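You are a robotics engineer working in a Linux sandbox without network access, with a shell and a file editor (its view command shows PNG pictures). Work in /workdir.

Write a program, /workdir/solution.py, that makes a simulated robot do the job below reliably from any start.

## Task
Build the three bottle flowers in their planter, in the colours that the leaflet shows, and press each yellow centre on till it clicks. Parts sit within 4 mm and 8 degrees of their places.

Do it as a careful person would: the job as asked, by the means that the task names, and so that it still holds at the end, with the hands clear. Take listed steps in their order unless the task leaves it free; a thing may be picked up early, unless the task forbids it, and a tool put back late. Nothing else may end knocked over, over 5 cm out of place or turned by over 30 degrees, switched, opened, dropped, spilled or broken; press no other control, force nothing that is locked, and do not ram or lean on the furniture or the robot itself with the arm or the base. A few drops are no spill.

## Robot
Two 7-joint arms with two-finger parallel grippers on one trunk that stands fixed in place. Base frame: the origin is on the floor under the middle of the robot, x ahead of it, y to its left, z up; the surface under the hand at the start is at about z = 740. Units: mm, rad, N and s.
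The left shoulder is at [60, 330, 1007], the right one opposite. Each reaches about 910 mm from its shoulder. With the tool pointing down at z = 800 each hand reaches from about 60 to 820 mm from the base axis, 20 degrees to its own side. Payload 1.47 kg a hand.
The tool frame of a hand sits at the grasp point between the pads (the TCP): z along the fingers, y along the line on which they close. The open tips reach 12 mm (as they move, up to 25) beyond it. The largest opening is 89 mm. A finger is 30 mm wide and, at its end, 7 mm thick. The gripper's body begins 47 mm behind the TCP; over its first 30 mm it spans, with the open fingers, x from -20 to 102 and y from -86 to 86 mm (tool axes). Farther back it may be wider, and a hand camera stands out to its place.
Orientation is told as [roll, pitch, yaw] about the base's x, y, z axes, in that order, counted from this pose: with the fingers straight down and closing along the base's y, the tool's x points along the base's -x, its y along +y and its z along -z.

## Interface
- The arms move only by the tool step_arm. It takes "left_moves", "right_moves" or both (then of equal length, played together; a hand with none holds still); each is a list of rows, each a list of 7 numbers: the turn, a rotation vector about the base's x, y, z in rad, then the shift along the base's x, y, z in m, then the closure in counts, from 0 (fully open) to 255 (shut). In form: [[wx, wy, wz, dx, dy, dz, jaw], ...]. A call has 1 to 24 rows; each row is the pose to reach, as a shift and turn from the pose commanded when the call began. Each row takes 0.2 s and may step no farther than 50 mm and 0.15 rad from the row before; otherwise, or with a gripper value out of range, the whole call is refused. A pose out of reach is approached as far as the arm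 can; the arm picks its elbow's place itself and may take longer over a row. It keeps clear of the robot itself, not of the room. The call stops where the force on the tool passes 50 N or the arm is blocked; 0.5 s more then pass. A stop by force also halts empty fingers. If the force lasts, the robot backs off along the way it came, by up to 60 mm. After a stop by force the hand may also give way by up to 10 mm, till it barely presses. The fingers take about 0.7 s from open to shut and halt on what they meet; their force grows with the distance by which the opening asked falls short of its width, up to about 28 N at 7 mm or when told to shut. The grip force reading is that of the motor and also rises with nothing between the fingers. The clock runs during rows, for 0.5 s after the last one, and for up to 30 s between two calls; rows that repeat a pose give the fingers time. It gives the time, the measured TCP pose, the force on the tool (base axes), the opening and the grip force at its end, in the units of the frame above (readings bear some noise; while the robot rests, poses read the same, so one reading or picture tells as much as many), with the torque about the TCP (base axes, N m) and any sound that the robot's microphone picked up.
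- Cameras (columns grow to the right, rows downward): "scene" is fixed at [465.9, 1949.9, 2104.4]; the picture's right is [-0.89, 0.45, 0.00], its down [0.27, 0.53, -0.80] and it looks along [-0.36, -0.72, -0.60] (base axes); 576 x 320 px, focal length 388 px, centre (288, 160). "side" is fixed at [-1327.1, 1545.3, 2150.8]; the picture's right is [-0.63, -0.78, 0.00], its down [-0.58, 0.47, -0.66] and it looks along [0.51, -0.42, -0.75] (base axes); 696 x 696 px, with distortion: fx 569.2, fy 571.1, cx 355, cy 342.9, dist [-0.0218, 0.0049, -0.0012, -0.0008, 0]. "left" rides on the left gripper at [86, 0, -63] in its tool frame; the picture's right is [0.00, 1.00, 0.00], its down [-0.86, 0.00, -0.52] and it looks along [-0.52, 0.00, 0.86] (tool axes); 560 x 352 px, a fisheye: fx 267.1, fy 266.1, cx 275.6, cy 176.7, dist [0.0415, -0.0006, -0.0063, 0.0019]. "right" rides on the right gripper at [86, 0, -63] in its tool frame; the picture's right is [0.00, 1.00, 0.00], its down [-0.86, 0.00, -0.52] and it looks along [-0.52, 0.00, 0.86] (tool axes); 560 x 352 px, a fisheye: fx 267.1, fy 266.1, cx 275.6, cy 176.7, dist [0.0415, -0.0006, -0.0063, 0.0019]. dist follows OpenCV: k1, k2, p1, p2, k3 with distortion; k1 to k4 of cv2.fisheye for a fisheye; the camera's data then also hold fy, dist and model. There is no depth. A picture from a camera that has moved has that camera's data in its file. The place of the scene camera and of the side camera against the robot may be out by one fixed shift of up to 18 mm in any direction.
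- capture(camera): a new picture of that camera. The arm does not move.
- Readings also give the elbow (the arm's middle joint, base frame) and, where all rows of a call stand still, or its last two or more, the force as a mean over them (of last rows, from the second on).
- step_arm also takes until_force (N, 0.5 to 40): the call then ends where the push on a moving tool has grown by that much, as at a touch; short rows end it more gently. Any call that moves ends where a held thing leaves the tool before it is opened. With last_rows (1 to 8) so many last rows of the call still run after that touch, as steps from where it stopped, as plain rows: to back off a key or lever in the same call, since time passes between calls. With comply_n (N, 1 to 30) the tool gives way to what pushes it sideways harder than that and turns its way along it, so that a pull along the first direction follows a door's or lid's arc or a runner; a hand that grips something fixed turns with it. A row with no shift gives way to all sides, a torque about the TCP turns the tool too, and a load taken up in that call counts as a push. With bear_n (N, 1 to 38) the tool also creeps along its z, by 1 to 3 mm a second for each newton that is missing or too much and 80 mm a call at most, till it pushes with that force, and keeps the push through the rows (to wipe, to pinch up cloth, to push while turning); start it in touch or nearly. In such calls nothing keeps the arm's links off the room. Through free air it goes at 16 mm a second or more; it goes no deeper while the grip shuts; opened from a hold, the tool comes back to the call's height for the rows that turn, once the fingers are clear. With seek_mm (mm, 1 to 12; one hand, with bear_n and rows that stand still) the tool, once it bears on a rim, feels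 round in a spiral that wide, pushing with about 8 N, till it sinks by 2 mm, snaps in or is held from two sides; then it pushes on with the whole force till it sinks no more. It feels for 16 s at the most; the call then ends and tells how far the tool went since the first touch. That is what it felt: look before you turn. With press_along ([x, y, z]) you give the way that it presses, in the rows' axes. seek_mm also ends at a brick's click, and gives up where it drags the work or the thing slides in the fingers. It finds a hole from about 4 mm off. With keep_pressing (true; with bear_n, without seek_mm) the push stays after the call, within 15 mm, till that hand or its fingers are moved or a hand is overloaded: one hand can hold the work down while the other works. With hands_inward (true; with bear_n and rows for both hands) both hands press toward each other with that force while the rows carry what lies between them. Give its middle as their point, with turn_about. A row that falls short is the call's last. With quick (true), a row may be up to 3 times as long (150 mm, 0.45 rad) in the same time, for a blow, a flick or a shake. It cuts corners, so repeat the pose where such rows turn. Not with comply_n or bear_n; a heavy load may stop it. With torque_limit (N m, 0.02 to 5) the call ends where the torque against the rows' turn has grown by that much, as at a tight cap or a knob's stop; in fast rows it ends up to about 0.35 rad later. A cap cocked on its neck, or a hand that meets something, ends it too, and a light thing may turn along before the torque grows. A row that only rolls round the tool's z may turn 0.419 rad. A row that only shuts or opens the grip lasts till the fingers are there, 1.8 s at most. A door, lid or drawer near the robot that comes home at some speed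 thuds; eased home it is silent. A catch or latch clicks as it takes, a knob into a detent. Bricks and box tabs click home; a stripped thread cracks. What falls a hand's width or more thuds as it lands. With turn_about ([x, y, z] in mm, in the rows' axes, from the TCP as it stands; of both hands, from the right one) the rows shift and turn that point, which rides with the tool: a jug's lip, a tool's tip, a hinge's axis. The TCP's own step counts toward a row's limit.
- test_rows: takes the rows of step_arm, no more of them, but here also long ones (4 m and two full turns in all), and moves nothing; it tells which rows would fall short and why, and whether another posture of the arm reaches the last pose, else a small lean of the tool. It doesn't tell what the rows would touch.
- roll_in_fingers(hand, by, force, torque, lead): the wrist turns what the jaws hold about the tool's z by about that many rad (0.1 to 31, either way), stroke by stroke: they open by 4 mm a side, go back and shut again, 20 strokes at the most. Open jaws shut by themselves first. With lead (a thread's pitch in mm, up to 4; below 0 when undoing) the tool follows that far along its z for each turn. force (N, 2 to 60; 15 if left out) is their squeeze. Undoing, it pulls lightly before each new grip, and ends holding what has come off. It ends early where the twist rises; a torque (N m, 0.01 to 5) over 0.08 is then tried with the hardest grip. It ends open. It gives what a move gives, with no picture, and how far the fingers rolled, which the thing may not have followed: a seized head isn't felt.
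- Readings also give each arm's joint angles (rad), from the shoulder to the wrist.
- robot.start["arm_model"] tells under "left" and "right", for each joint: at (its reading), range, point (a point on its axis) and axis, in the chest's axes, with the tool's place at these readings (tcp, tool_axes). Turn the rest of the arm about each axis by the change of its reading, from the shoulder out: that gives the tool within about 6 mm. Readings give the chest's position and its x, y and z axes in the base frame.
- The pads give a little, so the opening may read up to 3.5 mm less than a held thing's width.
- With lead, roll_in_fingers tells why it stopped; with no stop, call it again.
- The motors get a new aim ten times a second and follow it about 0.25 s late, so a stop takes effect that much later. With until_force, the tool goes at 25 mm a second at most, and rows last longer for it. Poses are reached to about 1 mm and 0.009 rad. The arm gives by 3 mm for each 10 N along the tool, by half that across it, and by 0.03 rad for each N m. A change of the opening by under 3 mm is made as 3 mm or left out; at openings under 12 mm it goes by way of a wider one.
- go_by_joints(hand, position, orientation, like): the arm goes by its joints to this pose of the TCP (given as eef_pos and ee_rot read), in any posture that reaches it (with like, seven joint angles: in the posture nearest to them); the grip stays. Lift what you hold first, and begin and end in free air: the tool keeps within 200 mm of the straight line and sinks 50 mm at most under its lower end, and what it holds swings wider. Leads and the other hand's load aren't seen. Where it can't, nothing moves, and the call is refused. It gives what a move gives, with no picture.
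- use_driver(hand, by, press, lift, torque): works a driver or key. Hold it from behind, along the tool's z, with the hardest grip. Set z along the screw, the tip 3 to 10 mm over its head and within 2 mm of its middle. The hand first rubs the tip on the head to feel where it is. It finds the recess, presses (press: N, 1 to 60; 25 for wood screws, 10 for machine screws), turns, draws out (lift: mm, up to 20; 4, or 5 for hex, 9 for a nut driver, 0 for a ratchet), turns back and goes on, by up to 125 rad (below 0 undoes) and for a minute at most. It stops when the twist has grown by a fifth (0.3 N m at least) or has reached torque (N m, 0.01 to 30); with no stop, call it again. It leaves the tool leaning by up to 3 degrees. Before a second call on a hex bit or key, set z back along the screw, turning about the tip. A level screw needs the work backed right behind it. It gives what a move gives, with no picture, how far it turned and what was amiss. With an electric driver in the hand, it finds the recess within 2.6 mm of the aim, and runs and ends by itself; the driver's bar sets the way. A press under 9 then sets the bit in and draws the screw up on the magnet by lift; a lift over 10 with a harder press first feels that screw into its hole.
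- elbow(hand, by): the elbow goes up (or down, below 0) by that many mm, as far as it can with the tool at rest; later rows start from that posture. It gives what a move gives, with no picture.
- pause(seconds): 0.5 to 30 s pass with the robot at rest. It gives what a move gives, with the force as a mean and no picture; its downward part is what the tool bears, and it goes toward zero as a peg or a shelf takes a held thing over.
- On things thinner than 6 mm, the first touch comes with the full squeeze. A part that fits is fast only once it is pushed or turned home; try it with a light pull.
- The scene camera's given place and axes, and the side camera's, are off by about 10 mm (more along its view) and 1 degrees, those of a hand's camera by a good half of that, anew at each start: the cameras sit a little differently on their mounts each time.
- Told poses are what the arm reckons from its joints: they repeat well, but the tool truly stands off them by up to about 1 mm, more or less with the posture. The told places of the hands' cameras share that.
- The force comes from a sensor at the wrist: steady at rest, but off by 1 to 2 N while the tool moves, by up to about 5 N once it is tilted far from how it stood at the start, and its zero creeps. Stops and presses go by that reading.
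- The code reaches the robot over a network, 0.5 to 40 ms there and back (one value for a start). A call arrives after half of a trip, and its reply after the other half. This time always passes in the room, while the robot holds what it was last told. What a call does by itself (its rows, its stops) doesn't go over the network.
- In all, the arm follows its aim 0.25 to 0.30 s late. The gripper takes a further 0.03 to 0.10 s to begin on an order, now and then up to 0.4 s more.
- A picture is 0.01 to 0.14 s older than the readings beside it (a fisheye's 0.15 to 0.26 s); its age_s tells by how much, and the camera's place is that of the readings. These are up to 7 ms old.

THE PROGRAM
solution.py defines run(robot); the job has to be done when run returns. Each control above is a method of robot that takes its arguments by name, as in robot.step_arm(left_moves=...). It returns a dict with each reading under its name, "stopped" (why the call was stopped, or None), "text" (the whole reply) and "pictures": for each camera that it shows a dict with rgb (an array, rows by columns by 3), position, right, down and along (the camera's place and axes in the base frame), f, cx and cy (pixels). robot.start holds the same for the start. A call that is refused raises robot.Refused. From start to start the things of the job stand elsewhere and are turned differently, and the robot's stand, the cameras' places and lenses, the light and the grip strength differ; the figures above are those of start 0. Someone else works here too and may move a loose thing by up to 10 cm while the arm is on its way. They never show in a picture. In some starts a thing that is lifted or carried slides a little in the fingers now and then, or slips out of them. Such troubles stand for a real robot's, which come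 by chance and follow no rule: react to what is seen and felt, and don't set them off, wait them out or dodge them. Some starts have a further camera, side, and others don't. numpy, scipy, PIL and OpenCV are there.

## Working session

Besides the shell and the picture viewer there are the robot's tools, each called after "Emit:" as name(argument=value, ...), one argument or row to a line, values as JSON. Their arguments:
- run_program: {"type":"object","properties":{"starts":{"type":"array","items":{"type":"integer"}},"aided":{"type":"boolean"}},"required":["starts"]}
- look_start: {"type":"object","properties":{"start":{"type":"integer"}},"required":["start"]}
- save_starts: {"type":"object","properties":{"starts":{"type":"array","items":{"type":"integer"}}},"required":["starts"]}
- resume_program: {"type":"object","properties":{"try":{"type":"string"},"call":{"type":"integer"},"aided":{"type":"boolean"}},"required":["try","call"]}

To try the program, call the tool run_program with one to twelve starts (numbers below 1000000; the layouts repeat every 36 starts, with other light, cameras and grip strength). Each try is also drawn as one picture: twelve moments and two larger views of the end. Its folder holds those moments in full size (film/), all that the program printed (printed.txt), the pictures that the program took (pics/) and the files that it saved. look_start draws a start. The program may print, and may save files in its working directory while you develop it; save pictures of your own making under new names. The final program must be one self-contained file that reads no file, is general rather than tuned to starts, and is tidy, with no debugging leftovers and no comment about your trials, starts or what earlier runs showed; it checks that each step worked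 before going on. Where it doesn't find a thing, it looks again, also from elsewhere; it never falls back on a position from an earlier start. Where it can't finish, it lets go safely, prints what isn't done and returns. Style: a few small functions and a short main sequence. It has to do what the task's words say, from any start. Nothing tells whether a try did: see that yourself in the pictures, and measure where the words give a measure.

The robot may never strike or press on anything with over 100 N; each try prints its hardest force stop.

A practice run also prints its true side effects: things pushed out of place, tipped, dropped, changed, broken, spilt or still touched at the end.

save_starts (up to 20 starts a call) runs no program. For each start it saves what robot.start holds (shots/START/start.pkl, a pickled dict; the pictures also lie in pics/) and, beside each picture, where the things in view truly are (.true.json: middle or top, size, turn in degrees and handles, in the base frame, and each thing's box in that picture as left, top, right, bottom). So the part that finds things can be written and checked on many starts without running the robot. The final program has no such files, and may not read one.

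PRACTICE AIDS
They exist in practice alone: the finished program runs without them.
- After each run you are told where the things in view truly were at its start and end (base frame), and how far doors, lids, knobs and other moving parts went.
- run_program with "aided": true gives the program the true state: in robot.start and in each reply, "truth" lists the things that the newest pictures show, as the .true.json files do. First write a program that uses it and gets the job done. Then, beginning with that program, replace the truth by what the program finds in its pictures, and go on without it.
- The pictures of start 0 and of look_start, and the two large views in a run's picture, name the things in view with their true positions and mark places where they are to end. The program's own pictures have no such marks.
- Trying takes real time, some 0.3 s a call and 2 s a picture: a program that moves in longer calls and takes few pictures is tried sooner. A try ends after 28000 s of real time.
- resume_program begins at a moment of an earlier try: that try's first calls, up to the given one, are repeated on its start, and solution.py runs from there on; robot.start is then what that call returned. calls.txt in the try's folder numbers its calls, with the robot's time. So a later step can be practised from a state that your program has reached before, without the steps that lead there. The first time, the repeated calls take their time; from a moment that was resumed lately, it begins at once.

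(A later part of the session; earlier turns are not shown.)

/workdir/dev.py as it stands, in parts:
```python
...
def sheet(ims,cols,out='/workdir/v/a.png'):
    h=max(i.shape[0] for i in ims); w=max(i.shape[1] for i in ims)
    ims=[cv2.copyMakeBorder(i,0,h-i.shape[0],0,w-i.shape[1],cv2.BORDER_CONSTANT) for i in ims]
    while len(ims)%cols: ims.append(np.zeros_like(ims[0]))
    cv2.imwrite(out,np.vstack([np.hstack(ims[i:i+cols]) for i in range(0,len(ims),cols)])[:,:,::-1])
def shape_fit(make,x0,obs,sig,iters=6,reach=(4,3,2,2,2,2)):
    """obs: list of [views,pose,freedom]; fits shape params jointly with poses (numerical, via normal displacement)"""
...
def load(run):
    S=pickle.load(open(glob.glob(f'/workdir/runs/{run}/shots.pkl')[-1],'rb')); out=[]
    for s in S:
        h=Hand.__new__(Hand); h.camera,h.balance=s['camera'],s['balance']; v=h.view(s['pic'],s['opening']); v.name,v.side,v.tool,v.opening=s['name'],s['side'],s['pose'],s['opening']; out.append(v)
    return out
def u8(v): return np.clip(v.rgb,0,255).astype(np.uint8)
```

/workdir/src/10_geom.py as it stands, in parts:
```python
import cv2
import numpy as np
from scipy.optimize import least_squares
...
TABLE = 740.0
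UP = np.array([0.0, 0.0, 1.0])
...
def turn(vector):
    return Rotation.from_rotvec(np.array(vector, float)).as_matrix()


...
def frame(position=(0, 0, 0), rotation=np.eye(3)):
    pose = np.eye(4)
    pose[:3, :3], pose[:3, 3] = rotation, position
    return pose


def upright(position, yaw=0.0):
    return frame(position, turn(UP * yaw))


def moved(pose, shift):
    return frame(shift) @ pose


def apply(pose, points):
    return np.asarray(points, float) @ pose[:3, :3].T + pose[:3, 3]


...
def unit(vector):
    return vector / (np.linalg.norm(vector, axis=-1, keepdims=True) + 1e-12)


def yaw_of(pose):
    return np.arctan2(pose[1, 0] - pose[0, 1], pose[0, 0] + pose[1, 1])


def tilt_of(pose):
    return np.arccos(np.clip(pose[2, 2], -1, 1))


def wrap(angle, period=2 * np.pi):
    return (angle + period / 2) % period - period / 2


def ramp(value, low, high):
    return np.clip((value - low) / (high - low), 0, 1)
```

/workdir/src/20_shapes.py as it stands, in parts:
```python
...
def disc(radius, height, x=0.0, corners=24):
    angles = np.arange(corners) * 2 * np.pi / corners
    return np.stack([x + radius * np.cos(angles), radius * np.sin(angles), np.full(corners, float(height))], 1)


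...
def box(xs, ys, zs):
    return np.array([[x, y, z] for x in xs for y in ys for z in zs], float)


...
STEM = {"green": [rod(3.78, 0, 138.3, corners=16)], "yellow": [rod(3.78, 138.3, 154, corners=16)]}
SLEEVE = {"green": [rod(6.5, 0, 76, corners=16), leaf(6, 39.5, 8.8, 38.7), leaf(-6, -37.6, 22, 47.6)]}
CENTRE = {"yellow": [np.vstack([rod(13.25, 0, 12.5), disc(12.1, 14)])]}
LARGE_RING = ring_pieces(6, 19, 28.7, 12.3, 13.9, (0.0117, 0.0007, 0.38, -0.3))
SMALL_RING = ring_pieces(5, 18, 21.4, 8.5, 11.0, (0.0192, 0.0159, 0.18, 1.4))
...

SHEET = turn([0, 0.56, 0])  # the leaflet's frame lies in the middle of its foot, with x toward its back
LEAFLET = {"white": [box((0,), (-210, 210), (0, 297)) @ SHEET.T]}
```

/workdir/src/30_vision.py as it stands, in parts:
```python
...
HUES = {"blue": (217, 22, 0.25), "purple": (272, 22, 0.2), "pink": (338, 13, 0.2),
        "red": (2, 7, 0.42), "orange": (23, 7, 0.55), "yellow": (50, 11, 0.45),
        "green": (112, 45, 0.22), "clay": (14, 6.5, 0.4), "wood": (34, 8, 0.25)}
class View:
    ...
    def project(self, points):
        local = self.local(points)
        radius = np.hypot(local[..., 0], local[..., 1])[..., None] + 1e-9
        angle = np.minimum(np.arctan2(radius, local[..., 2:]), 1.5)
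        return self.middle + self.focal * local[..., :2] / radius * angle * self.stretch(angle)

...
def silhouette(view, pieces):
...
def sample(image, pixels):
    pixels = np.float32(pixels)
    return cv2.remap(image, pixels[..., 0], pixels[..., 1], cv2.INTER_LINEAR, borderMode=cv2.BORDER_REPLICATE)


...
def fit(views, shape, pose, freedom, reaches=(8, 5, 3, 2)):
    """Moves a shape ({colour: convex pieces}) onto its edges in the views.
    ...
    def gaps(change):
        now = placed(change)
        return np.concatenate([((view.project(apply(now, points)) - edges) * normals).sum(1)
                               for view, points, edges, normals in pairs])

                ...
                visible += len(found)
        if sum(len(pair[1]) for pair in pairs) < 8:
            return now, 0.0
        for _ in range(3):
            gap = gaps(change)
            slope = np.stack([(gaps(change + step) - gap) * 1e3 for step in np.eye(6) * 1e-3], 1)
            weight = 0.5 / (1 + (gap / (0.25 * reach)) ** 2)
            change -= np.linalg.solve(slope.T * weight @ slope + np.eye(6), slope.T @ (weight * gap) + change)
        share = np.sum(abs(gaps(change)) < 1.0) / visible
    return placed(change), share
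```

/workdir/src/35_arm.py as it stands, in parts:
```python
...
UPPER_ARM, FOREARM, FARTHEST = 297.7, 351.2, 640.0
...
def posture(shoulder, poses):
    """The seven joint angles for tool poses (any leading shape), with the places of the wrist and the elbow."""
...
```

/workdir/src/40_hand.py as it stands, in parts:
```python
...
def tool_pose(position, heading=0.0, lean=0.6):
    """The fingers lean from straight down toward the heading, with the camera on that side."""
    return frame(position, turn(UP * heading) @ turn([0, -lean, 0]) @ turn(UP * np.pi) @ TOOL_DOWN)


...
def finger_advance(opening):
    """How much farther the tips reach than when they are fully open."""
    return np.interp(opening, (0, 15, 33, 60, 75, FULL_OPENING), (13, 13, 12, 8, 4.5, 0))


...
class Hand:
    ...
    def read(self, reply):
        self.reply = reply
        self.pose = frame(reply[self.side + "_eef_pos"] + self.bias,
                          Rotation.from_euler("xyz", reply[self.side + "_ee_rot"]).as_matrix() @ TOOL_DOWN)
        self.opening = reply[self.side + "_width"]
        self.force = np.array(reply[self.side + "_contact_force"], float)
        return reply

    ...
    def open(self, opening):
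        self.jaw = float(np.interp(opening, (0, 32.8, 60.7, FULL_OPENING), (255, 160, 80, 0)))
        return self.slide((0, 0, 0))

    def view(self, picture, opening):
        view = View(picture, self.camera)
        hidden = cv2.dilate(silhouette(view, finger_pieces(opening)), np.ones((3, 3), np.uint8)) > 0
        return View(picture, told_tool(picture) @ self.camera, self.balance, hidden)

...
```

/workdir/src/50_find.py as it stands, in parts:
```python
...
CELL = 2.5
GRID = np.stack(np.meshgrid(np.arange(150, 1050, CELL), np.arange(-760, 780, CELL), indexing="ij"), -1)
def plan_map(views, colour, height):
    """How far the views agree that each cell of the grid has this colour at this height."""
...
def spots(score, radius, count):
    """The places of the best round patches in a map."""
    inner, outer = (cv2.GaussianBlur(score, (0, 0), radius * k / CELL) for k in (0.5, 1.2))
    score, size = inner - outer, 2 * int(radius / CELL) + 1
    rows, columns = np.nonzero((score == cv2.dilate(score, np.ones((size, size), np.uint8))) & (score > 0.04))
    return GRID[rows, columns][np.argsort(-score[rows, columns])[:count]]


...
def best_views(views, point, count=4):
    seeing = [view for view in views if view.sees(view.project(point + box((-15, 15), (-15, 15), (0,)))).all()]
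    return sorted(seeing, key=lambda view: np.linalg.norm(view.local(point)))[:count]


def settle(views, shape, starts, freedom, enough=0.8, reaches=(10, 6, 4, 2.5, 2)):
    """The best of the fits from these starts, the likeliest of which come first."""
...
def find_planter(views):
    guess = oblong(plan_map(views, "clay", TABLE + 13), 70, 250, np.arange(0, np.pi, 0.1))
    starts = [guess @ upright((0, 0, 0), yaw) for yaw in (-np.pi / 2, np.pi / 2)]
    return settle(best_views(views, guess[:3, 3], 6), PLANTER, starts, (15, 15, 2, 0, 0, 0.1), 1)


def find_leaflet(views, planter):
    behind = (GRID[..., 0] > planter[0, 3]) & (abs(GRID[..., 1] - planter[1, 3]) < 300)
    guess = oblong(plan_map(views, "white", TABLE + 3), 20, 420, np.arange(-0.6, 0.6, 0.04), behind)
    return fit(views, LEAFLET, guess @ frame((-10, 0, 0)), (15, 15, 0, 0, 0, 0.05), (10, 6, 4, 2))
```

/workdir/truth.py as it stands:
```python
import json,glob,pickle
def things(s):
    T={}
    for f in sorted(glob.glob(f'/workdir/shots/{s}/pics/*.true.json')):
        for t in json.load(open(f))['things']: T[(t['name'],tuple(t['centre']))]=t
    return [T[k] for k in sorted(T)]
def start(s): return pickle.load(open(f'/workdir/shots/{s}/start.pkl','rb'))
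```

View /workdir/v/a.png

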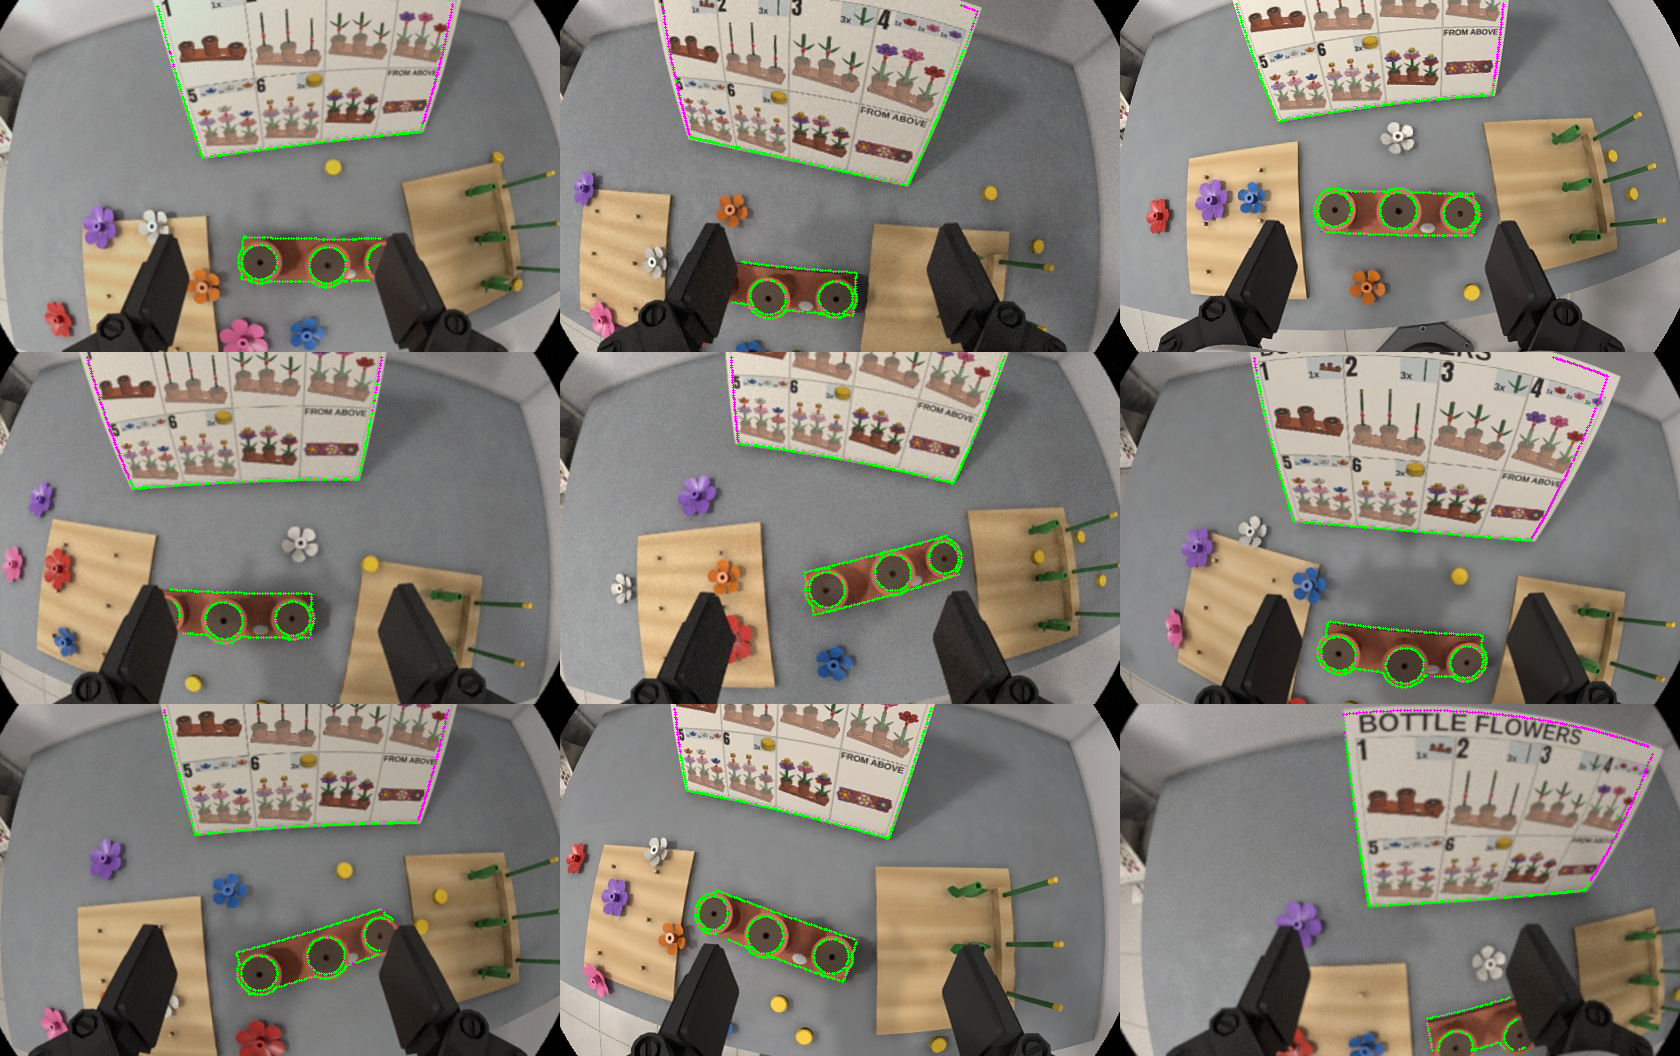

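```bash
cd /workdir; cat > t.py <<'E'
from dev import *
LF=pickle.load(open('lf.pkl','rb'))
def make(x): return {"white":[box((0,),(-x[0],x[0]),(0,x[1]))@turn([0,x[2]/100,0]).T]}
obs=[[ [v for v in load(f'0[01][09]_start{s}') if v.name in('far','mid')],LF[s],np.array([10,10,1,0,0,.03])] for s in (1,5,8,11,12,13,14)]
x=shape_fit(make,[212,300,55],obs,[10,20,10],reach=(10,8,5,3,2,2))
for o in obs: print(o[1][:3,3],fit(o[0],make(x),o[1],o[2],(2,))[1])
ims=[]
for o in obs[:6]:
    g=np.stack(np.meshgrid(np.arange(-215,215,.5)*-1,np.arange(160,-5,-.5)),-1); pts=apply(o[1],np.insert(g,0,0,axis=2)@turn([0,x[2]/100,0]).T)
    v=best_views(o[0],pts[200,700],1)[0]; ims.append(np.uint8(np.clip(sample(v.rgb,v.project(pts)),0,255)))
sheet(ims,2)
E
python3 t.py
```

```text
[210.87 301.86  52.39] med 0.23799609028388355 5797
[774.78  33.37 746.48] 0.7631917631917632
[747.67 -79.77 744.75] 0.8542654028436019
[ 702.52 -109.39  743.92] 0.8802889576883385
[ 703.67 -149.24  743.46] 0.6163227016885553
[ 729.81 -118.4   743.28] 0.7913741223671013
[726.81  67.7  744.21] 0.835632183908046
[716.24  11.5  743.86] 0.7562841530054645
```

View /workdir/v/a.png

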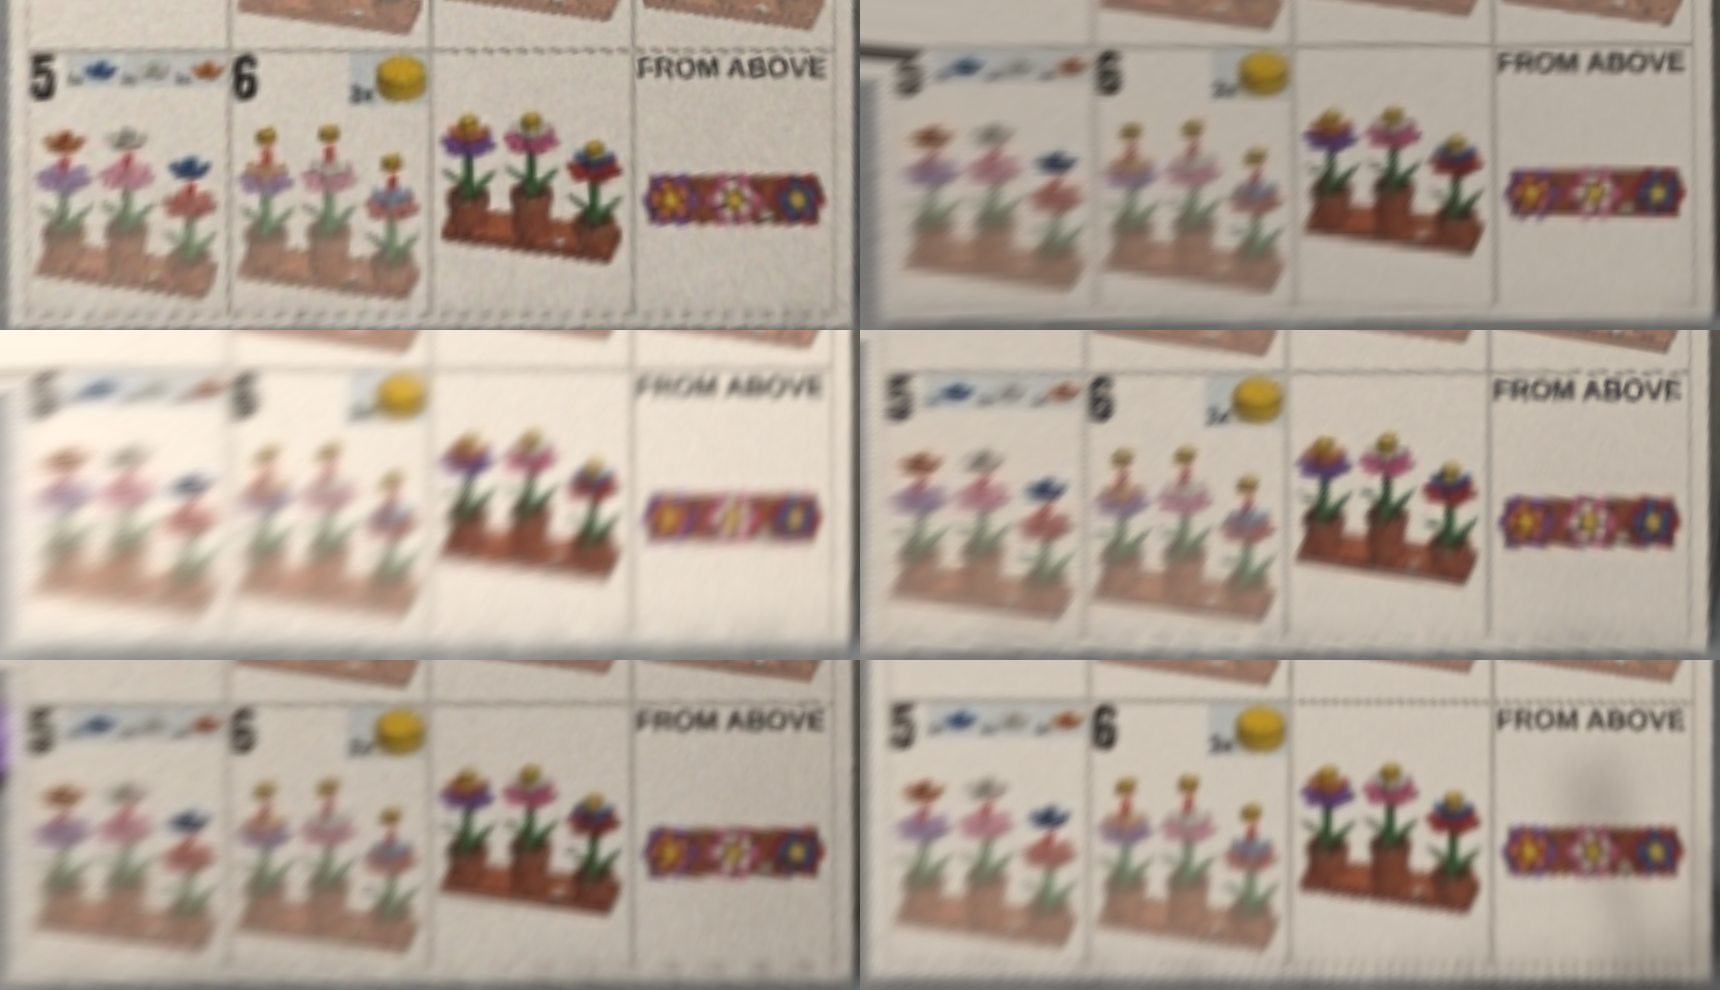

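```bash
cd /workdir; python3 - <<'E'
t=open('src/20_shapes.py').read()
t=t[:t.index('SHEET = turn')]
t+='''SHEET = frame((0, 0, 4), turn([0, 0.524, 0]))  # the leaflet's frame lies in the middle of its foot, x toward its back
LEAFLET = {"white": [apply(SHEET, box((0,), (-211, 211), (0, 301)))]}
PRINTED_RINGS = {"large ring": [(120, 58), (151.5, 72), (183, 71)],  # across and up the sheet, pot by pot
                 "small ring": [(120, 77), (151.5, 92), (183, 91)]}


@dataclass
class Kind:
    """A kind of part. Heights on a flower count from the top of its pot."""
    name: str
    colours: tuple
    pieces: object
    width: float    # between the fingers
    grip: float     # how far above its foot the fingers end
    draw: float     # how far it is lifted to come clear of what it stands in
    mouth: float    # height of its foot as it begins to slide on
    seat: float     # height of its foot at the end
    period: float   # the turn after which it looks the same; 0 if it is round
    yaw: float      # its turn against the planter in the leaflet

    def shape(self, colour):
        return self.pieces if isinstance(self.pieces, dict) else {colour: self.pieces}


KINDS = [Kind("stem", ("green",) * 3, STEM, 7.5, 110, 40, 0, -30, 0, 0),
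         Kind("sleeve", ("green",) * 3, SLEEVE, 13, 60, 35, 124, 0, 2 * np.pi, 0.44),
         Kind("large ring", ("red", "pink", "purple"), LARGE_RING, 18, 7.5, 30, 124, 76, np.pi / 3, 0),
         Kind("small ring", ("blue", "white", "orange"), SMALL_RING, 18, 7.5, 30, 124, 95, np.pi / 2.5, 0.52),
         Kind("centre", ("yellow",) * 3, CENTRE, 26.5, 2.5, 30, 124, 114, 0, 0)]


class Part:
    def __init__(self, kind, colour):
        self.kind, self.colour, self.shape = kind, colour, kind.shape(colour)
        self.name = f"{colour} {kind.name}"
        self.corners = np.concatenate(sum(self.shape.values(), []))
        self.height = self.corners[:, 2].max()
        self.radius = np.hypot(*self.corners[:, :2].T).max()
        self.pose, self.pot = None, None

    def middle(self, pose=None):
        return apply(self.pose if pose is None else pose, UP * self.height / 2)
'''
open('src/20_shapes.py','w').write(t)
t=open('src/10_geom.py').read()
t=t.replace("import cv2\n","from dataclasses import dataclass\nfrom itertools import permutations\n\nimport cv2\n",1)
open('src/10_geom.py','w').write(t)
E
cat >> src/50_find.py <<'E'


def read_leaflet(views, leaflet, kind):
    """The colours of a kind of ring, pot by pot, as they are printed."""
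    def chroma(rgb):
        return np.array([rgb[0] - (rgb[1] + rgb[2]) / 2, 0.866 * (rgb[1] - rgb[2])])

    def tint(view, spot):
        patch, around = (sample(view.rgb, view.project(apply(leaflet @ SHEET, box(
            (0,), spot[0] + np.linspace(-wide, wide, 15), spot[1] + np.linspace(-high, high, 15))))[None])[0]
            for wide, high in ((9, 4), (25, 40)))
        return chroma(patch.mean(0) / np.percentile(around, 85, axis=0))

    def agreement(colours):
        hues = [np.exp(1j * np.radians(HUES[colour][0])) if colour in HUES else 0j for colour in colours]
        return sum(t @ (hue.real, hue.imag) / (np.linalg.norm(t) + 0.05) for t, hue in zip(tints, hues))

    tints = [sum(tint(view, spot) for view in best_views(views, apply(leaflet @ SHEET, (0, *spot)), 3))
             for spot in PRINTED_RINGS[kind.name]]
    return max(permutations(kind.colours), key=agreement)


def rest_poses(part, place, fallen):
    """Ways in which a part may rest with its middle about this place, the likeliest first."""
    period = part.kind.period
    yaws = np.arange(0, period, 0.5 if part.height > 50 else period / 2.9) if period else [0.0]
    ways = [turn(UP * yaw) for yaw in yaws]
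    if part.height < 50:
        tips = [turn(UP * way) @ turn([0.4, 0, 0]) @ turn(-UP * way) for way in np.arange(5) * np.pi / 2.5]
        ways += [tip @ way for tip in tips for way in ways]
        if fallen:
            ways += [way @ turn([np.pi, 0, 0]) for way in ways]
    if fallen and (part.height > 50 or not period):
        rolls = (0, np.pi) if period else (0,)
        ways += [turn(UP * way) @ turn([np.pi / 2, 0, 0]) @ turn(UP * roll)
                 for way in np.arange(0, 2 * np.pi, 0.4) for roll in rolls]
    return [frame((*place, TABLE + 5 - (part.corners @ way.T)[:, 2].min() + way[2, 2] * part.height / 2), way)
            @ frame(-UP * part.height / 2) for way in ways]


def find_standing(views, part, count):
    """Poses of parts like this one, the surest first."""
    heights = {"stem": (800, 840, 875), "sleeve": (785, 815)}.get(part.kind.name, (753,))
    score = np.min([plan_map(views, part.colour, height) for height in heights], axis=0)
    slim, found = part.height > 50, []
    for place in spots(score, 8 if slim else part.radius, count + 4):
        starts = rest_poses(part, place, False)
        near = best_views(views, part.middle(starts[0]), 5)
        pose, share = settle(near, part.shape, starts, (8, 8, 5, *[0.01 if slim else 0.15] * 2, 0.3))
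        if share > 0.4 and all(np.linalg.norm((pose - other)[:2, 3]) > 20 for _, other in found):
            found.append((share, pose))
        if sum(share > 0.7 for share, _ in found) >= count:
            break
    return sorted(found, key=lambda result: -result[0])[:count]
E
cat > t.py <<'E'
from dev import *
import truth,time
NAME={'stem':'stem','sleeve':'sleeve','large ring':'large','small ring':'small','centre':'centre'}
for s in map(int,sys.argv[1:]):
    V=load(f'0[01][0-9]_start{s}' if s>2 else f'009_start{s}'); t=time.time(); P,sh=find_planter(V); L,sl=find_leaflet(V,P)
    print(s,'leaflet %.2f'%sl,read_leaflet(V,L,KINDS[2]),read_leaflet(V,L,KINDS[3]))
    for v in V: v.hidden=v.hidden|(silhouette(v,[apply(L,LEAFLET['white'][0])])>0)
    for k in KINDS:
        out=[];t=time.time()
        for c in dict.fromkeys(k.colours):
            p=Part(k,c); n=k.colours.count(c); F=find_standing(V,p,n)
            if len(F)<n: out.append('MISSING '+c)
            for sh,pose in F:
                T=min([x for x in truth.things(s) if NAME[k.name] in x['name']],key=lambda x:np.linalg.norm(x['centre']-p.middle(pose)))
                e=p.middle(pose)-T['centre']; dy=np.degrees(wrap(yaw_of(pose)-np.radians(T['yaw']),k.period)) if k.period else 0
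                dt=np.degrees(tilt_of(pose))-T['tilt']
                out.append('%s %.2f e%.0f,%.0f y%.0f t%.0f/%d%s'%(c[:3],sh,np.hypot(*e[:2]),e[2],dy,np.degrees(tilt_of(pose)),T['tilt'],' !!!' if np.hypot(*e[:2])>5 or abs(e[2])>5 or abs(dy)>6 or abs(dt)>8 else ''))
        print('   %s %.1fs'%(k.name,time.time()-t),' | '.join(out))
E
(python3 t.py 0 1 2 3 4 5 6 7 > o1.txt 2>&1 & python3 t.py 8 9 10 11 12 13 14 > o2.txt 2>&1; wait); cat o1.txt o2.txt
```

```text
0 leaflet 0.81 ('red', 'pink', 'purple') ('blue', 'white', 'orange')
   stem 3.7s gre 0.75 e2,-0 y0 t0/0 | gre 0.74 e2,-1 y0 t0/0 | gre 0.73 e2,-1 y0 t0/0
   sleeve 5.4s gre 0.93 e2,-2 y0 t0/0 | gre 0.91 e3,-1 y0 t0/0 | gre 0.90 e3,-2 y1 t0/0
   large ring 2.1s red 0.99 e2,-0 y-0 t1/0 | pin 0.95 e2,2 y0 t0/0 | pur 0.99 e3,-0 y0 t3/3
   small ring 1.9s blu 0.96 e4,2 y0 t2/0 | whi 0.95 e3,1 y-0 t1/0 | ora 0.97 e4,0 y0 t0/0
   centre 0.8s yel 0.99 e2,-1 y0 t3/0 | yel 0.94 e2,0 y0 t8/31 !!! | yel 0.86 e3,3 y0 t6/0
1 leaflet 0.71 ('red', 'pink', 'purple') ('blue', 'white', 'orange')
   stem 3.1s gre 0.73 e0,-1 y0 t0/0 | gre 0.69 e1,-1 y0 t0/0 | gre 0.66 e0,-1 y0 t0/0
   sleeve 6.4s gre 0.93 e1,-0 y0 t0/0 | gre 0.92 e1,-0 y0 t0/0 | gre 0.79 e1,-4 y-0 t0/0
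   large ring 2.1s red 0.99 e2,1 y0 t1/0 | pin 0.94 e2,-1 y-0 t1/0 | pur 0.99 e2,1 y0 t1/0
   small ring 1.7s blu 0.97 e2,-1 y-0 t0/0 | whi 0.99 e3,1 y0 t1/0 | ora 0.91 e4,-1 y0 t1/0
   centre 0.6s yel 0.96 e2,2 y0 t2/0 | yel 0.91 e1,-0 y0 t1/0 | yel 0.81 e1,2 y0 t4/0
2 leaflet 0.90 ('red', 'pink', 'purple') ('blue', 'white', 'orange')
   stem 2.3s gre 0.75 e2,-0 y0 t0/0 | gre 0.75 e1,-1 y0 t0/0 | gre 0.73 e2,-1 y0 t0/0
   sleeve 5.5s gre 0.93 e2,-1 y-1 t0/0 | gre 0.93 e2,-2 y-1 t0/0 | gre 0.81 e1,-5 y-180 t0/0 !!!
   large ring 1.6s red 0.95 e6,4 y-0 t2/0 !!! | pin 0.99 e1,0 y0 t1/0 | pur 0.99 e1,-1 y-0 t1/0
   small ring 1.5s blu 1.00 e1,-0 y0 t1/0 | whi 0.99 e3,3 y0 t1/0 | ora 0.99 e0,1 y0 t2/0
   centre 0.5s yel 0.98 e2,1 y0 t1/0 | yel 0.97 e1,5 y0 t15/0 !!! | yel 0.96 e2,1 y0 t1/0
3 leaflet 0.82 ('red', 'pink', 'purple') ('blue', 'white', 'orange')
   stem 2.5s gre 0.74 e1,-1 y0 t0/0 | gre 0.74 e1,-3 y0 t0/0 | gre 0.73 e1,-1 y0 t0/0
   sleeve 4.6s gre 0.92 e1,-1 y0 t0/0 | gre 0.88 e1,-1 y0 t0/0 | gre 0.88 e1,-1 y1 t0/0
   large ring 1.7s red 1.00 e0,-0 y0 t1/0 | pin 0.97 e1,-0 y0 t0/0 | pur 0.94 e0,-0 y-0 t1/0
   small ring 1.5s blu 0.99 e2,1 y-0 t1/0 | whi 0.98 e2,2 y0 t0/0 | ora 0.94 e2,-1 y-0 t1/0
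   centre 0.5s yel 0.94 e1,3 y0 t13/0 !!! | yel 0.92 e1,-1 y0 t5/0 | yel 0.89 e1,3 y0 t3/0
4 leaflet 0.84 ('red', 'pink', 'purple') ('blue', 'white', 'orange')
   stem 2.5s gre 0.73 e2,-1 y0 t0/0 | gre 0.71 e2,-1 y0 t0/0 | gre 0.71 e2,-0 y0 t0/0
   sleeve 4.3s gre 0.96 e1,-2 y1 t0/0 | gre 0.94 e2,-3 y1 t0/0 | gre 0.92 e1,-1 y1 t0/0
   large ring 1.9s red 0.96 e2,-1 y-0 t0/2 | pin 0.89 e2,1 y1 t15/14 | pur 0.88 e2,0 y0 t0/0
   small ring 1.5s blu 0.97 e1,0 y0 t2/0 | whi 0.98 e1,1 y1 t0/0 | ora 0.98 e3,0 y0 t1/0
   centre 0.5s yel 1.00 e2,1 y0 t2/0 | yel 1.00 e2,0 y0 t2/0 | yel 0.91 e1,0 y0 t1/0
5 leaflet 0.82 ('red', 'pink', 'purple') ('blue', 'white', 'orange')
   stem 2.2s gre 0.75 e2,-0 y0 t0/0 | gre 0.75 e2,-1 y0 t0/0 | gre 0.72 e2,1 y0 t0/0
   sleeve 4.5s gre 0.88 e2,-1 y1 t0/0 | gre 0.85 e2,-1 y1 t0/0 | gre 0.84 e2,-1 y1 t0/0
   large ring 1.6s red 0.92 e3,-5 y0 t12/13 | pin 0.98 e1,1 y-1 t19/18 | pur 1.00 e0,1 y-0 t1/0
   small ring 1.5s blu 0.98 e2,-0 y0 t1/0 | whi 0.97 e2,2 y0 t6/6 | ora 0.96 e5,-1 y-1 t1/0
   centre 0.5s yel 0.96 e2,1 y0 t4/0 | yel 0.95 e3,-2 y0 t1/0 | yel 0.85 e3,-1 y0 t2/0
6 leaflet 0.95 ('red', 'pink', 'purple') ('blue', 'white', 'orange')
   stem 2.6s gre 0.73 e1,-1 y0 t0/0 | gre 0.72 e1,-0 y0 t0/0 | gre 0.70 e1,-0 y0 t0/0
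   sleeve 4.4s gre 0.95 e2,-2 y-0 t0/0 | gre 0.94 e2,-1 y0 t0/0 | gre 0.94 e2,-1 y0 t0/0
   large ring 1.8s red 0.99 e1,0 y0 t2/0 | pin 0.94 e1,0 y0 t1/0 | pur 0.95 e0,0 y0 t1/0
   small ring 1.6s blu 0.93 e3,0 y0 t1/0 | whi 0.98 e1,2 y1 t3/3 | ora 0.98 e1,1 y0 t1/0
   centre 0.5s yel 1.00 e2,-1 y0 t2/0 | yel 0.98 e2,3 y0 t9/0 !!! | yel 0.96 e3,-0 y0 t11/0 !!!
7 leaflet 0.96 ('red', 'pink', 'purple') ('blue', 'white', 'orange')
   stem 2.3s gre 0.76 e1,-1 y0 t0/0 | gre 0.74 e1,-1 y0 t0/0 | gre 0.74 e1,-0 y0 t0/0
   sleeve 4.2s gre 0.97 e0,-1 y-1 t0/0 | gre 0.96 e0,-1 y-0 t0/0 | gre 0.93 e1,-1 y0 t0/0
   large ring 1.5s red 1.00 e1,-1 y0 t1/0 | pin 0.98 e0,0 y3 t25/25 | pur 1.00 e0,1 y1 t1/0
   small ring 1.4s blu 0.95 e2,-1 y0 t0/0 | whi 0.92 e2,0 y1 t0/0 | ora 0.97 e2,1 y0 t1/0
   centre 0.5s yel 0.96 e1,0 y0 t11/0 !!! | yel 0.95 e2,2 y0 t13/0 !!! | yel 0.85 e1,1 y0 t2/0
8 leaflet 0.76 ('red', 'pink', 'purple') ('blue', 'white', 'orange')
   stem 3.5s gre 0.76 e2,-2 y0 t0/0 | gre 0.75 e2,-1 y0 t0/0 | gre 0.74 e2,-0 y0 t0/0
   sleeve 5.4s gre 0.91 e3,-1 y-0 t0/0 | gre 0.91 e3,-2 y0 t0/0 | gre 0.90 e2,-2 y0 t0/0
   large ring 2.3s red 0.98 e3,-1 y-0 t2/0 | pin 0.81 e3,-1 y0 t4/1 | pur 0.96 e2,-0 y0 t0/0
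   small ring 2.2s blu 0.95 e4,-1 y-0 t2/0 | whi 0.98 e3,0 y-0 t1/0 | ora 0.94 e3,0 y-1 t1/0
   centre 0.7s yel 1.00 e2,0 y0 t1/0 | yel 1.00 e7,4 y0 t1/0 !!! | yel 0.95 e2,0 y0 t1/0
9 leaflet 0.79 ('red', 'pink', 'purple') ('blue', 'white', 'orange')
   stem 2.6s gre 0.77 e1,-1 y0 t0/0 | gre 0.75 e1,-0 y0 t0/0 | gre 0.74 e1,-0 y0 t0/0
   sleeve 4.9s gre 0.94 e1,-1 y0 t0/0 | gre 0.90 e1,0 y1 t0/0 | gre 0.88 e1,1 y1 t0/0
   large ring 1.7s red 1.00 e1,1 y-0 t1/0 | pin 1.00 e2,0 y-0 t1/0 | pur 0.97 e2,0 y0 t1/0
   small ring 1.6s blu 0.96 e0,0 y1 t0/0 | whi 0.98 e1,2 y0 t1/0 | ora 0.97 e2,-0 y0 t0/0
   centre 0.6s yel 0.95 e1,3 y0 t11/0 !!! | yel 0.94 e1,1 y0 t2/0 | yel 0.94 e1,4 y0 t14/0 !!!
10 leaflet 0.71 ('red', 'pink', 'purple') ('blue', 'white', 'orange')
   stem 2.4s gre 0.77 e1,-0 y0 t0/0 | gre 0.76 e1,-1 y0 t0/0 | gre 0.75 e1,-1 y0 t0/0
   sleeve 4.2s gre 0.96 e1,-1 y-0 t0/0 | gre 0.90 e1,-2 y0 t0/0 | gre 0.87 e2,-1 y1 t0/0
   large ring 1.7s red 1.00 e0,-0 y0 t1/0 | pin 0.98 e0,1 y0 t1/0 | pur 0.92 e1,1 y0 t1/0
   small ring 13.0s blu 0.94 e2,2 y0 t1/0 | whi 0.50 e3,1 y-0 t0/0 | ora 0.96 e2,0 y1 t4/3
   centre 0.5s yel 0.96 e1,2 y0 t11/0 !!! | yel 0.90 e2,3 y0 t1/0 | yel 0.88 e1,1 y0 t2/0
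11 leaflet 0.66 ('red', 'pink', 'purple') ('blue', 'white', 'orange')
   stem 2.2s gre 0.77 e2,0 y0 t0/0 | gre 0.77 e2,-1 y0 t0/0 | gre 0.76 e2,0 y0 t0/0
   sleeve 5.0s gre 0.92 e3,-0 y0 t0/0 | gre 0.90 e3,1 y0 t0/0 | gre 0.76 e2,1 y0 t0/0
   large ring 1.6s red 0.96 e2,-0 y0 t1/0 | pin 0.96 e1,1 y0 t0/0 | pur 0.99 e2,2 y0 t1/0
   small ring 1.5s blu 0.98 e1,1 y0 t0/0 | whi 1.00 e2,1 y1 t4/5 | ora 0.97 e2,2 y0 t4/2
   centre 0.5s yel 1.00 e3,3 y0 t1/0 | yel 0.97 e4,1 y0 t2/0 | yel 0.84 e2,2 y0 t4/0
12 leaflet 0.82 ('red', 'pink', 'purple') ('blue', 'white', 'orange')
   stem 2.3s gre 0.76 e2,-1 y0 t0/0 | gre 0.72 e3,-2 y0 t0/0 | gre 0.72 e2,1 y0 t0/0
   sleeve 6.0s gre 0.89 e3,-0 y-0 t0/0 | gre 0.88 e2,-1 y0 t0/0 | gre 0.88 e2,-1 y0 t0/0
   large ring 1.7s red 1.00 e1,-1 y0 t1/0 | pin 0.98 e2,-4 y-0 t1/0 | pur 0.99 e1,-1 y-0 t1/0
   small ring 1.5s blu 0.89 e2,-3 y1 t5/5 | whi 0.97 e2,-3 y-0 t1/0 | ora 0.98 e2,-1 y0 t4/0
   centre 0.5s yel 1.00 e1,1 y0 t18/0 !!! | yel 0.87 e3,2 y0 t1/0 | yel 0.85 e3,-0 y0 t7/32 !!!
13 leaflet 0.89 ('red', 'pink', 'purple') ('blue', 'white', 'orange')
   stem 2.3s gre 0.75 e2,-1 y0 t0/0 | gre 0.74 e3,-1 y0 t0/0 | gre 0.73 e3,-1 y0 t0/0
   sleeve 4.2s gre 0.97 e3,-2 y1 t0/0 | gre 0.94 e3,-0 y0 t0/0 | gre 0.92 e3,-0 y0 t0/0
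   large ring 1.5s red 0.97 e3,-0 y1 t1/0 | pin 0.99 e2,2 y-0 t13/13 | pur 1.00 e3,2 y-0 t2/0
   small ring 1.4s blu 0.88 e1,0 y-1 t4/0 | whi 0.97 e3,0 y-0 t0/0 | ora 0.96 e2,0 y-1 t2/0
   centre 0.8s yel 1.00 e2,0 y0 t9/32 !!! | yel 1.00 e2,2 y0 t9/0 !!! | yel 0.74 e3,1 y0 t2/0
14 leaflet 0.88 ('red', 'pink', 'purple') ('blue', 'white', 'orange')
   stem 2.2s gre 0.76 e1,0 y0 t0/0 | gre 0.73 e1,-0 y0 t0/0 | gre 0.73 e1,1 y0 t0/0
   sleeve 5.7s gre 0.97 e0,-2 y1 t0/0 | gre 0.93 e0,-1 y0 t0/0 | gre 0.88 e2,-3 y0 t0/0
   large ring 1.7s red 1.00 e2,0 y0 t1/0 | pin 0.82 e1,1 y3 t25/26 | pur 0.97 e1,-0 y-0 t1/0
   small ring 1.4s blu 0.97 e3,0 y-0 t2/0 | whi 0.96 e0,0 y1 t0/0 | ora 0.85 e4,-3 y-1 t2/0
   centre 0.5s yel 0.90 e1,3 y0 t3/0 | yel 0.90 e0,1 y0 t2/0 | yel 0.87 e2,-0 y0 t4/0
```

```bash
cd /workdir
python3 - <<'E'
t=open('src/30_vision.py').read()
t=t.replace("share = np.sum(abs(gaps(change)) < 1.0) / visible","share = np.sum(np.exp(-0.7 * gaps(change) ** 2)) / visible")
open('src/30_vision.py','w').write(t)
t=open('src/20_shapes.py').read()
t=t.replace("STEM, 7.5, 110,","STEM, 7.5, 106,").replace("LARGE_RING, 18, 7.5,","LARGE_RING, 18, 8.5,").replace("SMALL_RING, 18, 7.5,","SMALL_RING, 18, 9,")
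open('src/20_shapes.py','w').write(t)
E
cat > src/60_plan.py <<'E'
# ---------------------------------------------------------------- room to move

BARRED = 100.0
MARGINS = ((1, BARRED), (2, 3.0), (4, 1.0), (8, 0.3))  # cells of room beside the hand, and the cost of lacking them


def surface(xs, ys, zs, spacing):
    axes = [np.linspace(low, high, int(np.ceil((high - low) / spacing)) + 1) for low, high in (xs, ys, zs)]
    points = box(*axes)
    return points[((points == points.min(0)) | (points == points.max(0))).any(1)]


@lru_cache
def hand_points(opening):
    """Points on the outside of the gripper and its camera, in the tool's frame."""
    y, z = opening / 2, finger_advance(opening)
    finger = np.vstack([surface((-12, 12), (y, y + 7.3), (z - 30, z + 12), 6),
                        surface((-15, 15), (y, y + 7.3), (z - 30, z + 9), 6),
                        surface((-12, 12), (y + 7, y + 14), (z - 32, z - 1), 8),
                        surface((-20, 20), (y + 7, y + 26), (z - 45, z - 22), 9),
                        surface((-16, 16), (y + 26, y + 54), (-80, z - 38), 9)])
    return np.vstack([finger, finger * (1, -1, 1), surface((-29, 29), (-55, 55), (-95, -41), 10),
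                      surface((-39, 39), (-55, 55), (-135, -95), 10), surface((-62, -39), (-24, 24), (-124, -72), 10),
                      surface((29, 114), (-27, 27), (-125, -74), 10), surface((70, 114), (-27, 27), (-74, -48), 10)])


def cells(points):
    index = np.int32((points[..., :2] - GRID[0, 0]) / CELL + 0.5)
    return index[..., 0].clip(0, GRID.shape[0] - 1), index[..., 1].clip(0, GRID.shape[1] - 1)


def paint(heights, pieces):
    for piece in pieces:
        mask = np.zeros(heights.shape, np.uint8)
        cv2.fillConvexPoly(mask, cv2.convexHull(np.stack(cells(piece)[::-1], 1)), 1)
        np.maximum(heights, mask * np.float32(piece[:, 2].max()), out=heights)
    return heights


def strain(shoulder, poses):
    """The cost of tool poses to the arm: 0 if it is at ease, BARRED or more beyond its limits."""
    angles, wrist, _ = posture(shoulder, poses)
    span, aside = (np.linalg.norm((wrist - shoulder)[..., :axes], axis=-1) for axes in (3, 2))
    limits = ((span, 570, FARTHEST), (span, 270, 180), (aside, 200, 110), (angles[..., 5], 0.6, 0.22),
              (abs(angles[..., 4]), 1.1, 1.9), (abs(angles[..., 6]), 1.2, 2.7),
              (-np.sign(shoulder[1]) * poses[..., 1, 3], 150, 340))
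    used = np.array([(value - easy) / (limit - easy) for value, easy, limit in limits]).clip(0)
    return (used ** 2 + BARRED * (used > 1)).sum(0)


class Room:
    """The heights of everything on the table, against which poses of a hand are weighed."""

    def __init__(self, heights):
        self.levels = [cv2.dilate(heights, cv2.getStructuringElement(cv2.MORPH_ELLIPSE, (2 * room + 1,) * 2))
                       for room, _ in MARGINS]

    def crowding(self, shoulder, poses, points):
        points = points @ np.swapaxes(poses[..., :3, :3], -1, -2) + poses[..., None, :3, 3]
        where = cells(points)
        cost = sum(price * (points[..., 2] < level[where]).any(-1) for level, (_, price) in zip(self.levels, MARGINS))
        _, wrist, elbow = posture(shoulder, poses)
        joints = [poses[..., :3, 3] - back * poses[..., :3, 2] for back in (160, 205, 247)]
        joints += [wrist + share * (elbow - wrist) for share in (0, 0.15, 0.3, 0.45, 0.6)]
        belly = np.stack(joints, -2)[..., None, :] + np.vstack([disc(40, -20, 0, 8), disc(22, -48, 0, 5)])
        gap = (belly[..., 2] - self.levels[-1][cells(belly)]).min((-1, -2))
        return cost + BARRED * (gap < 5) + ramp(gap, 35, 5)

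    def cost(self, shoulder, poses, points):
        return strain(shoulder, poses) + self.crowding(shoulder, poses, points)


def grip_pose(kind, heading, lean):
    """The tool's pose in a part's frame, with the lower corner of the fingertips beside the part's axis."""
    pose, tip = tool_pose((0, 0, 0), heading, lean), 12 + finger_advance(kind.width)
    pad = apply(pose, (-6 * np.clip(lean / 0.3, -1, 1), 0, tip - 6))
    corner = (tip - 3) * np.cos(lean) + 12 * abs(np.sin(lean)) + 3
    return moved(pose, (-pad[0], -pad[1], kind.grip + corner))


def way_out(poses):
    """The most upward direction in which open fingers come off a part."""
    return unit(UP - poses[..., :3, 1] * poses[..., 2:3, 1])


def shifted(poses, shifts):
    poses = np.array(poses)
    poses[..., :3, 3] += shifts
    return poses
E
sed -i 's/^from itertools import permutations/from functools import lru_cache\nfrom itertools import permutations/' src/10_geom.py
cat > t.py <<'E'
from dev import *
V=load('007_start0')
def rack(P):
    return {'wood':[box((-103,103),(-13,13),(0,24))]}
R=upright((598,-406,749),np.radians(4.7))
x=shape_fit if 0 else None
ims=[]
for i in (8,9,58,59):
    v=V[i]; im=cv2.resize(u8(v),None,fx=1.5,fy=1.5)
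    for p in apply(R,box((-100,100),(-11,11),(0,22))): cv2.circle(im,tuple(np.int32(v.project(p)*1.5+.25)),2,(255,0,0),-1)
    for p in apply(upright((591.5,-323,749)),[(0,0,0),(0,0,20)]): cv2.circle(im,tuple(np.int32(v.project(p)*1.5+.25)),2,(0,0,255),-1)
    ims.append(im)
sheet(ims,2)
E
python3 t.py
```

```text
(no output)
```

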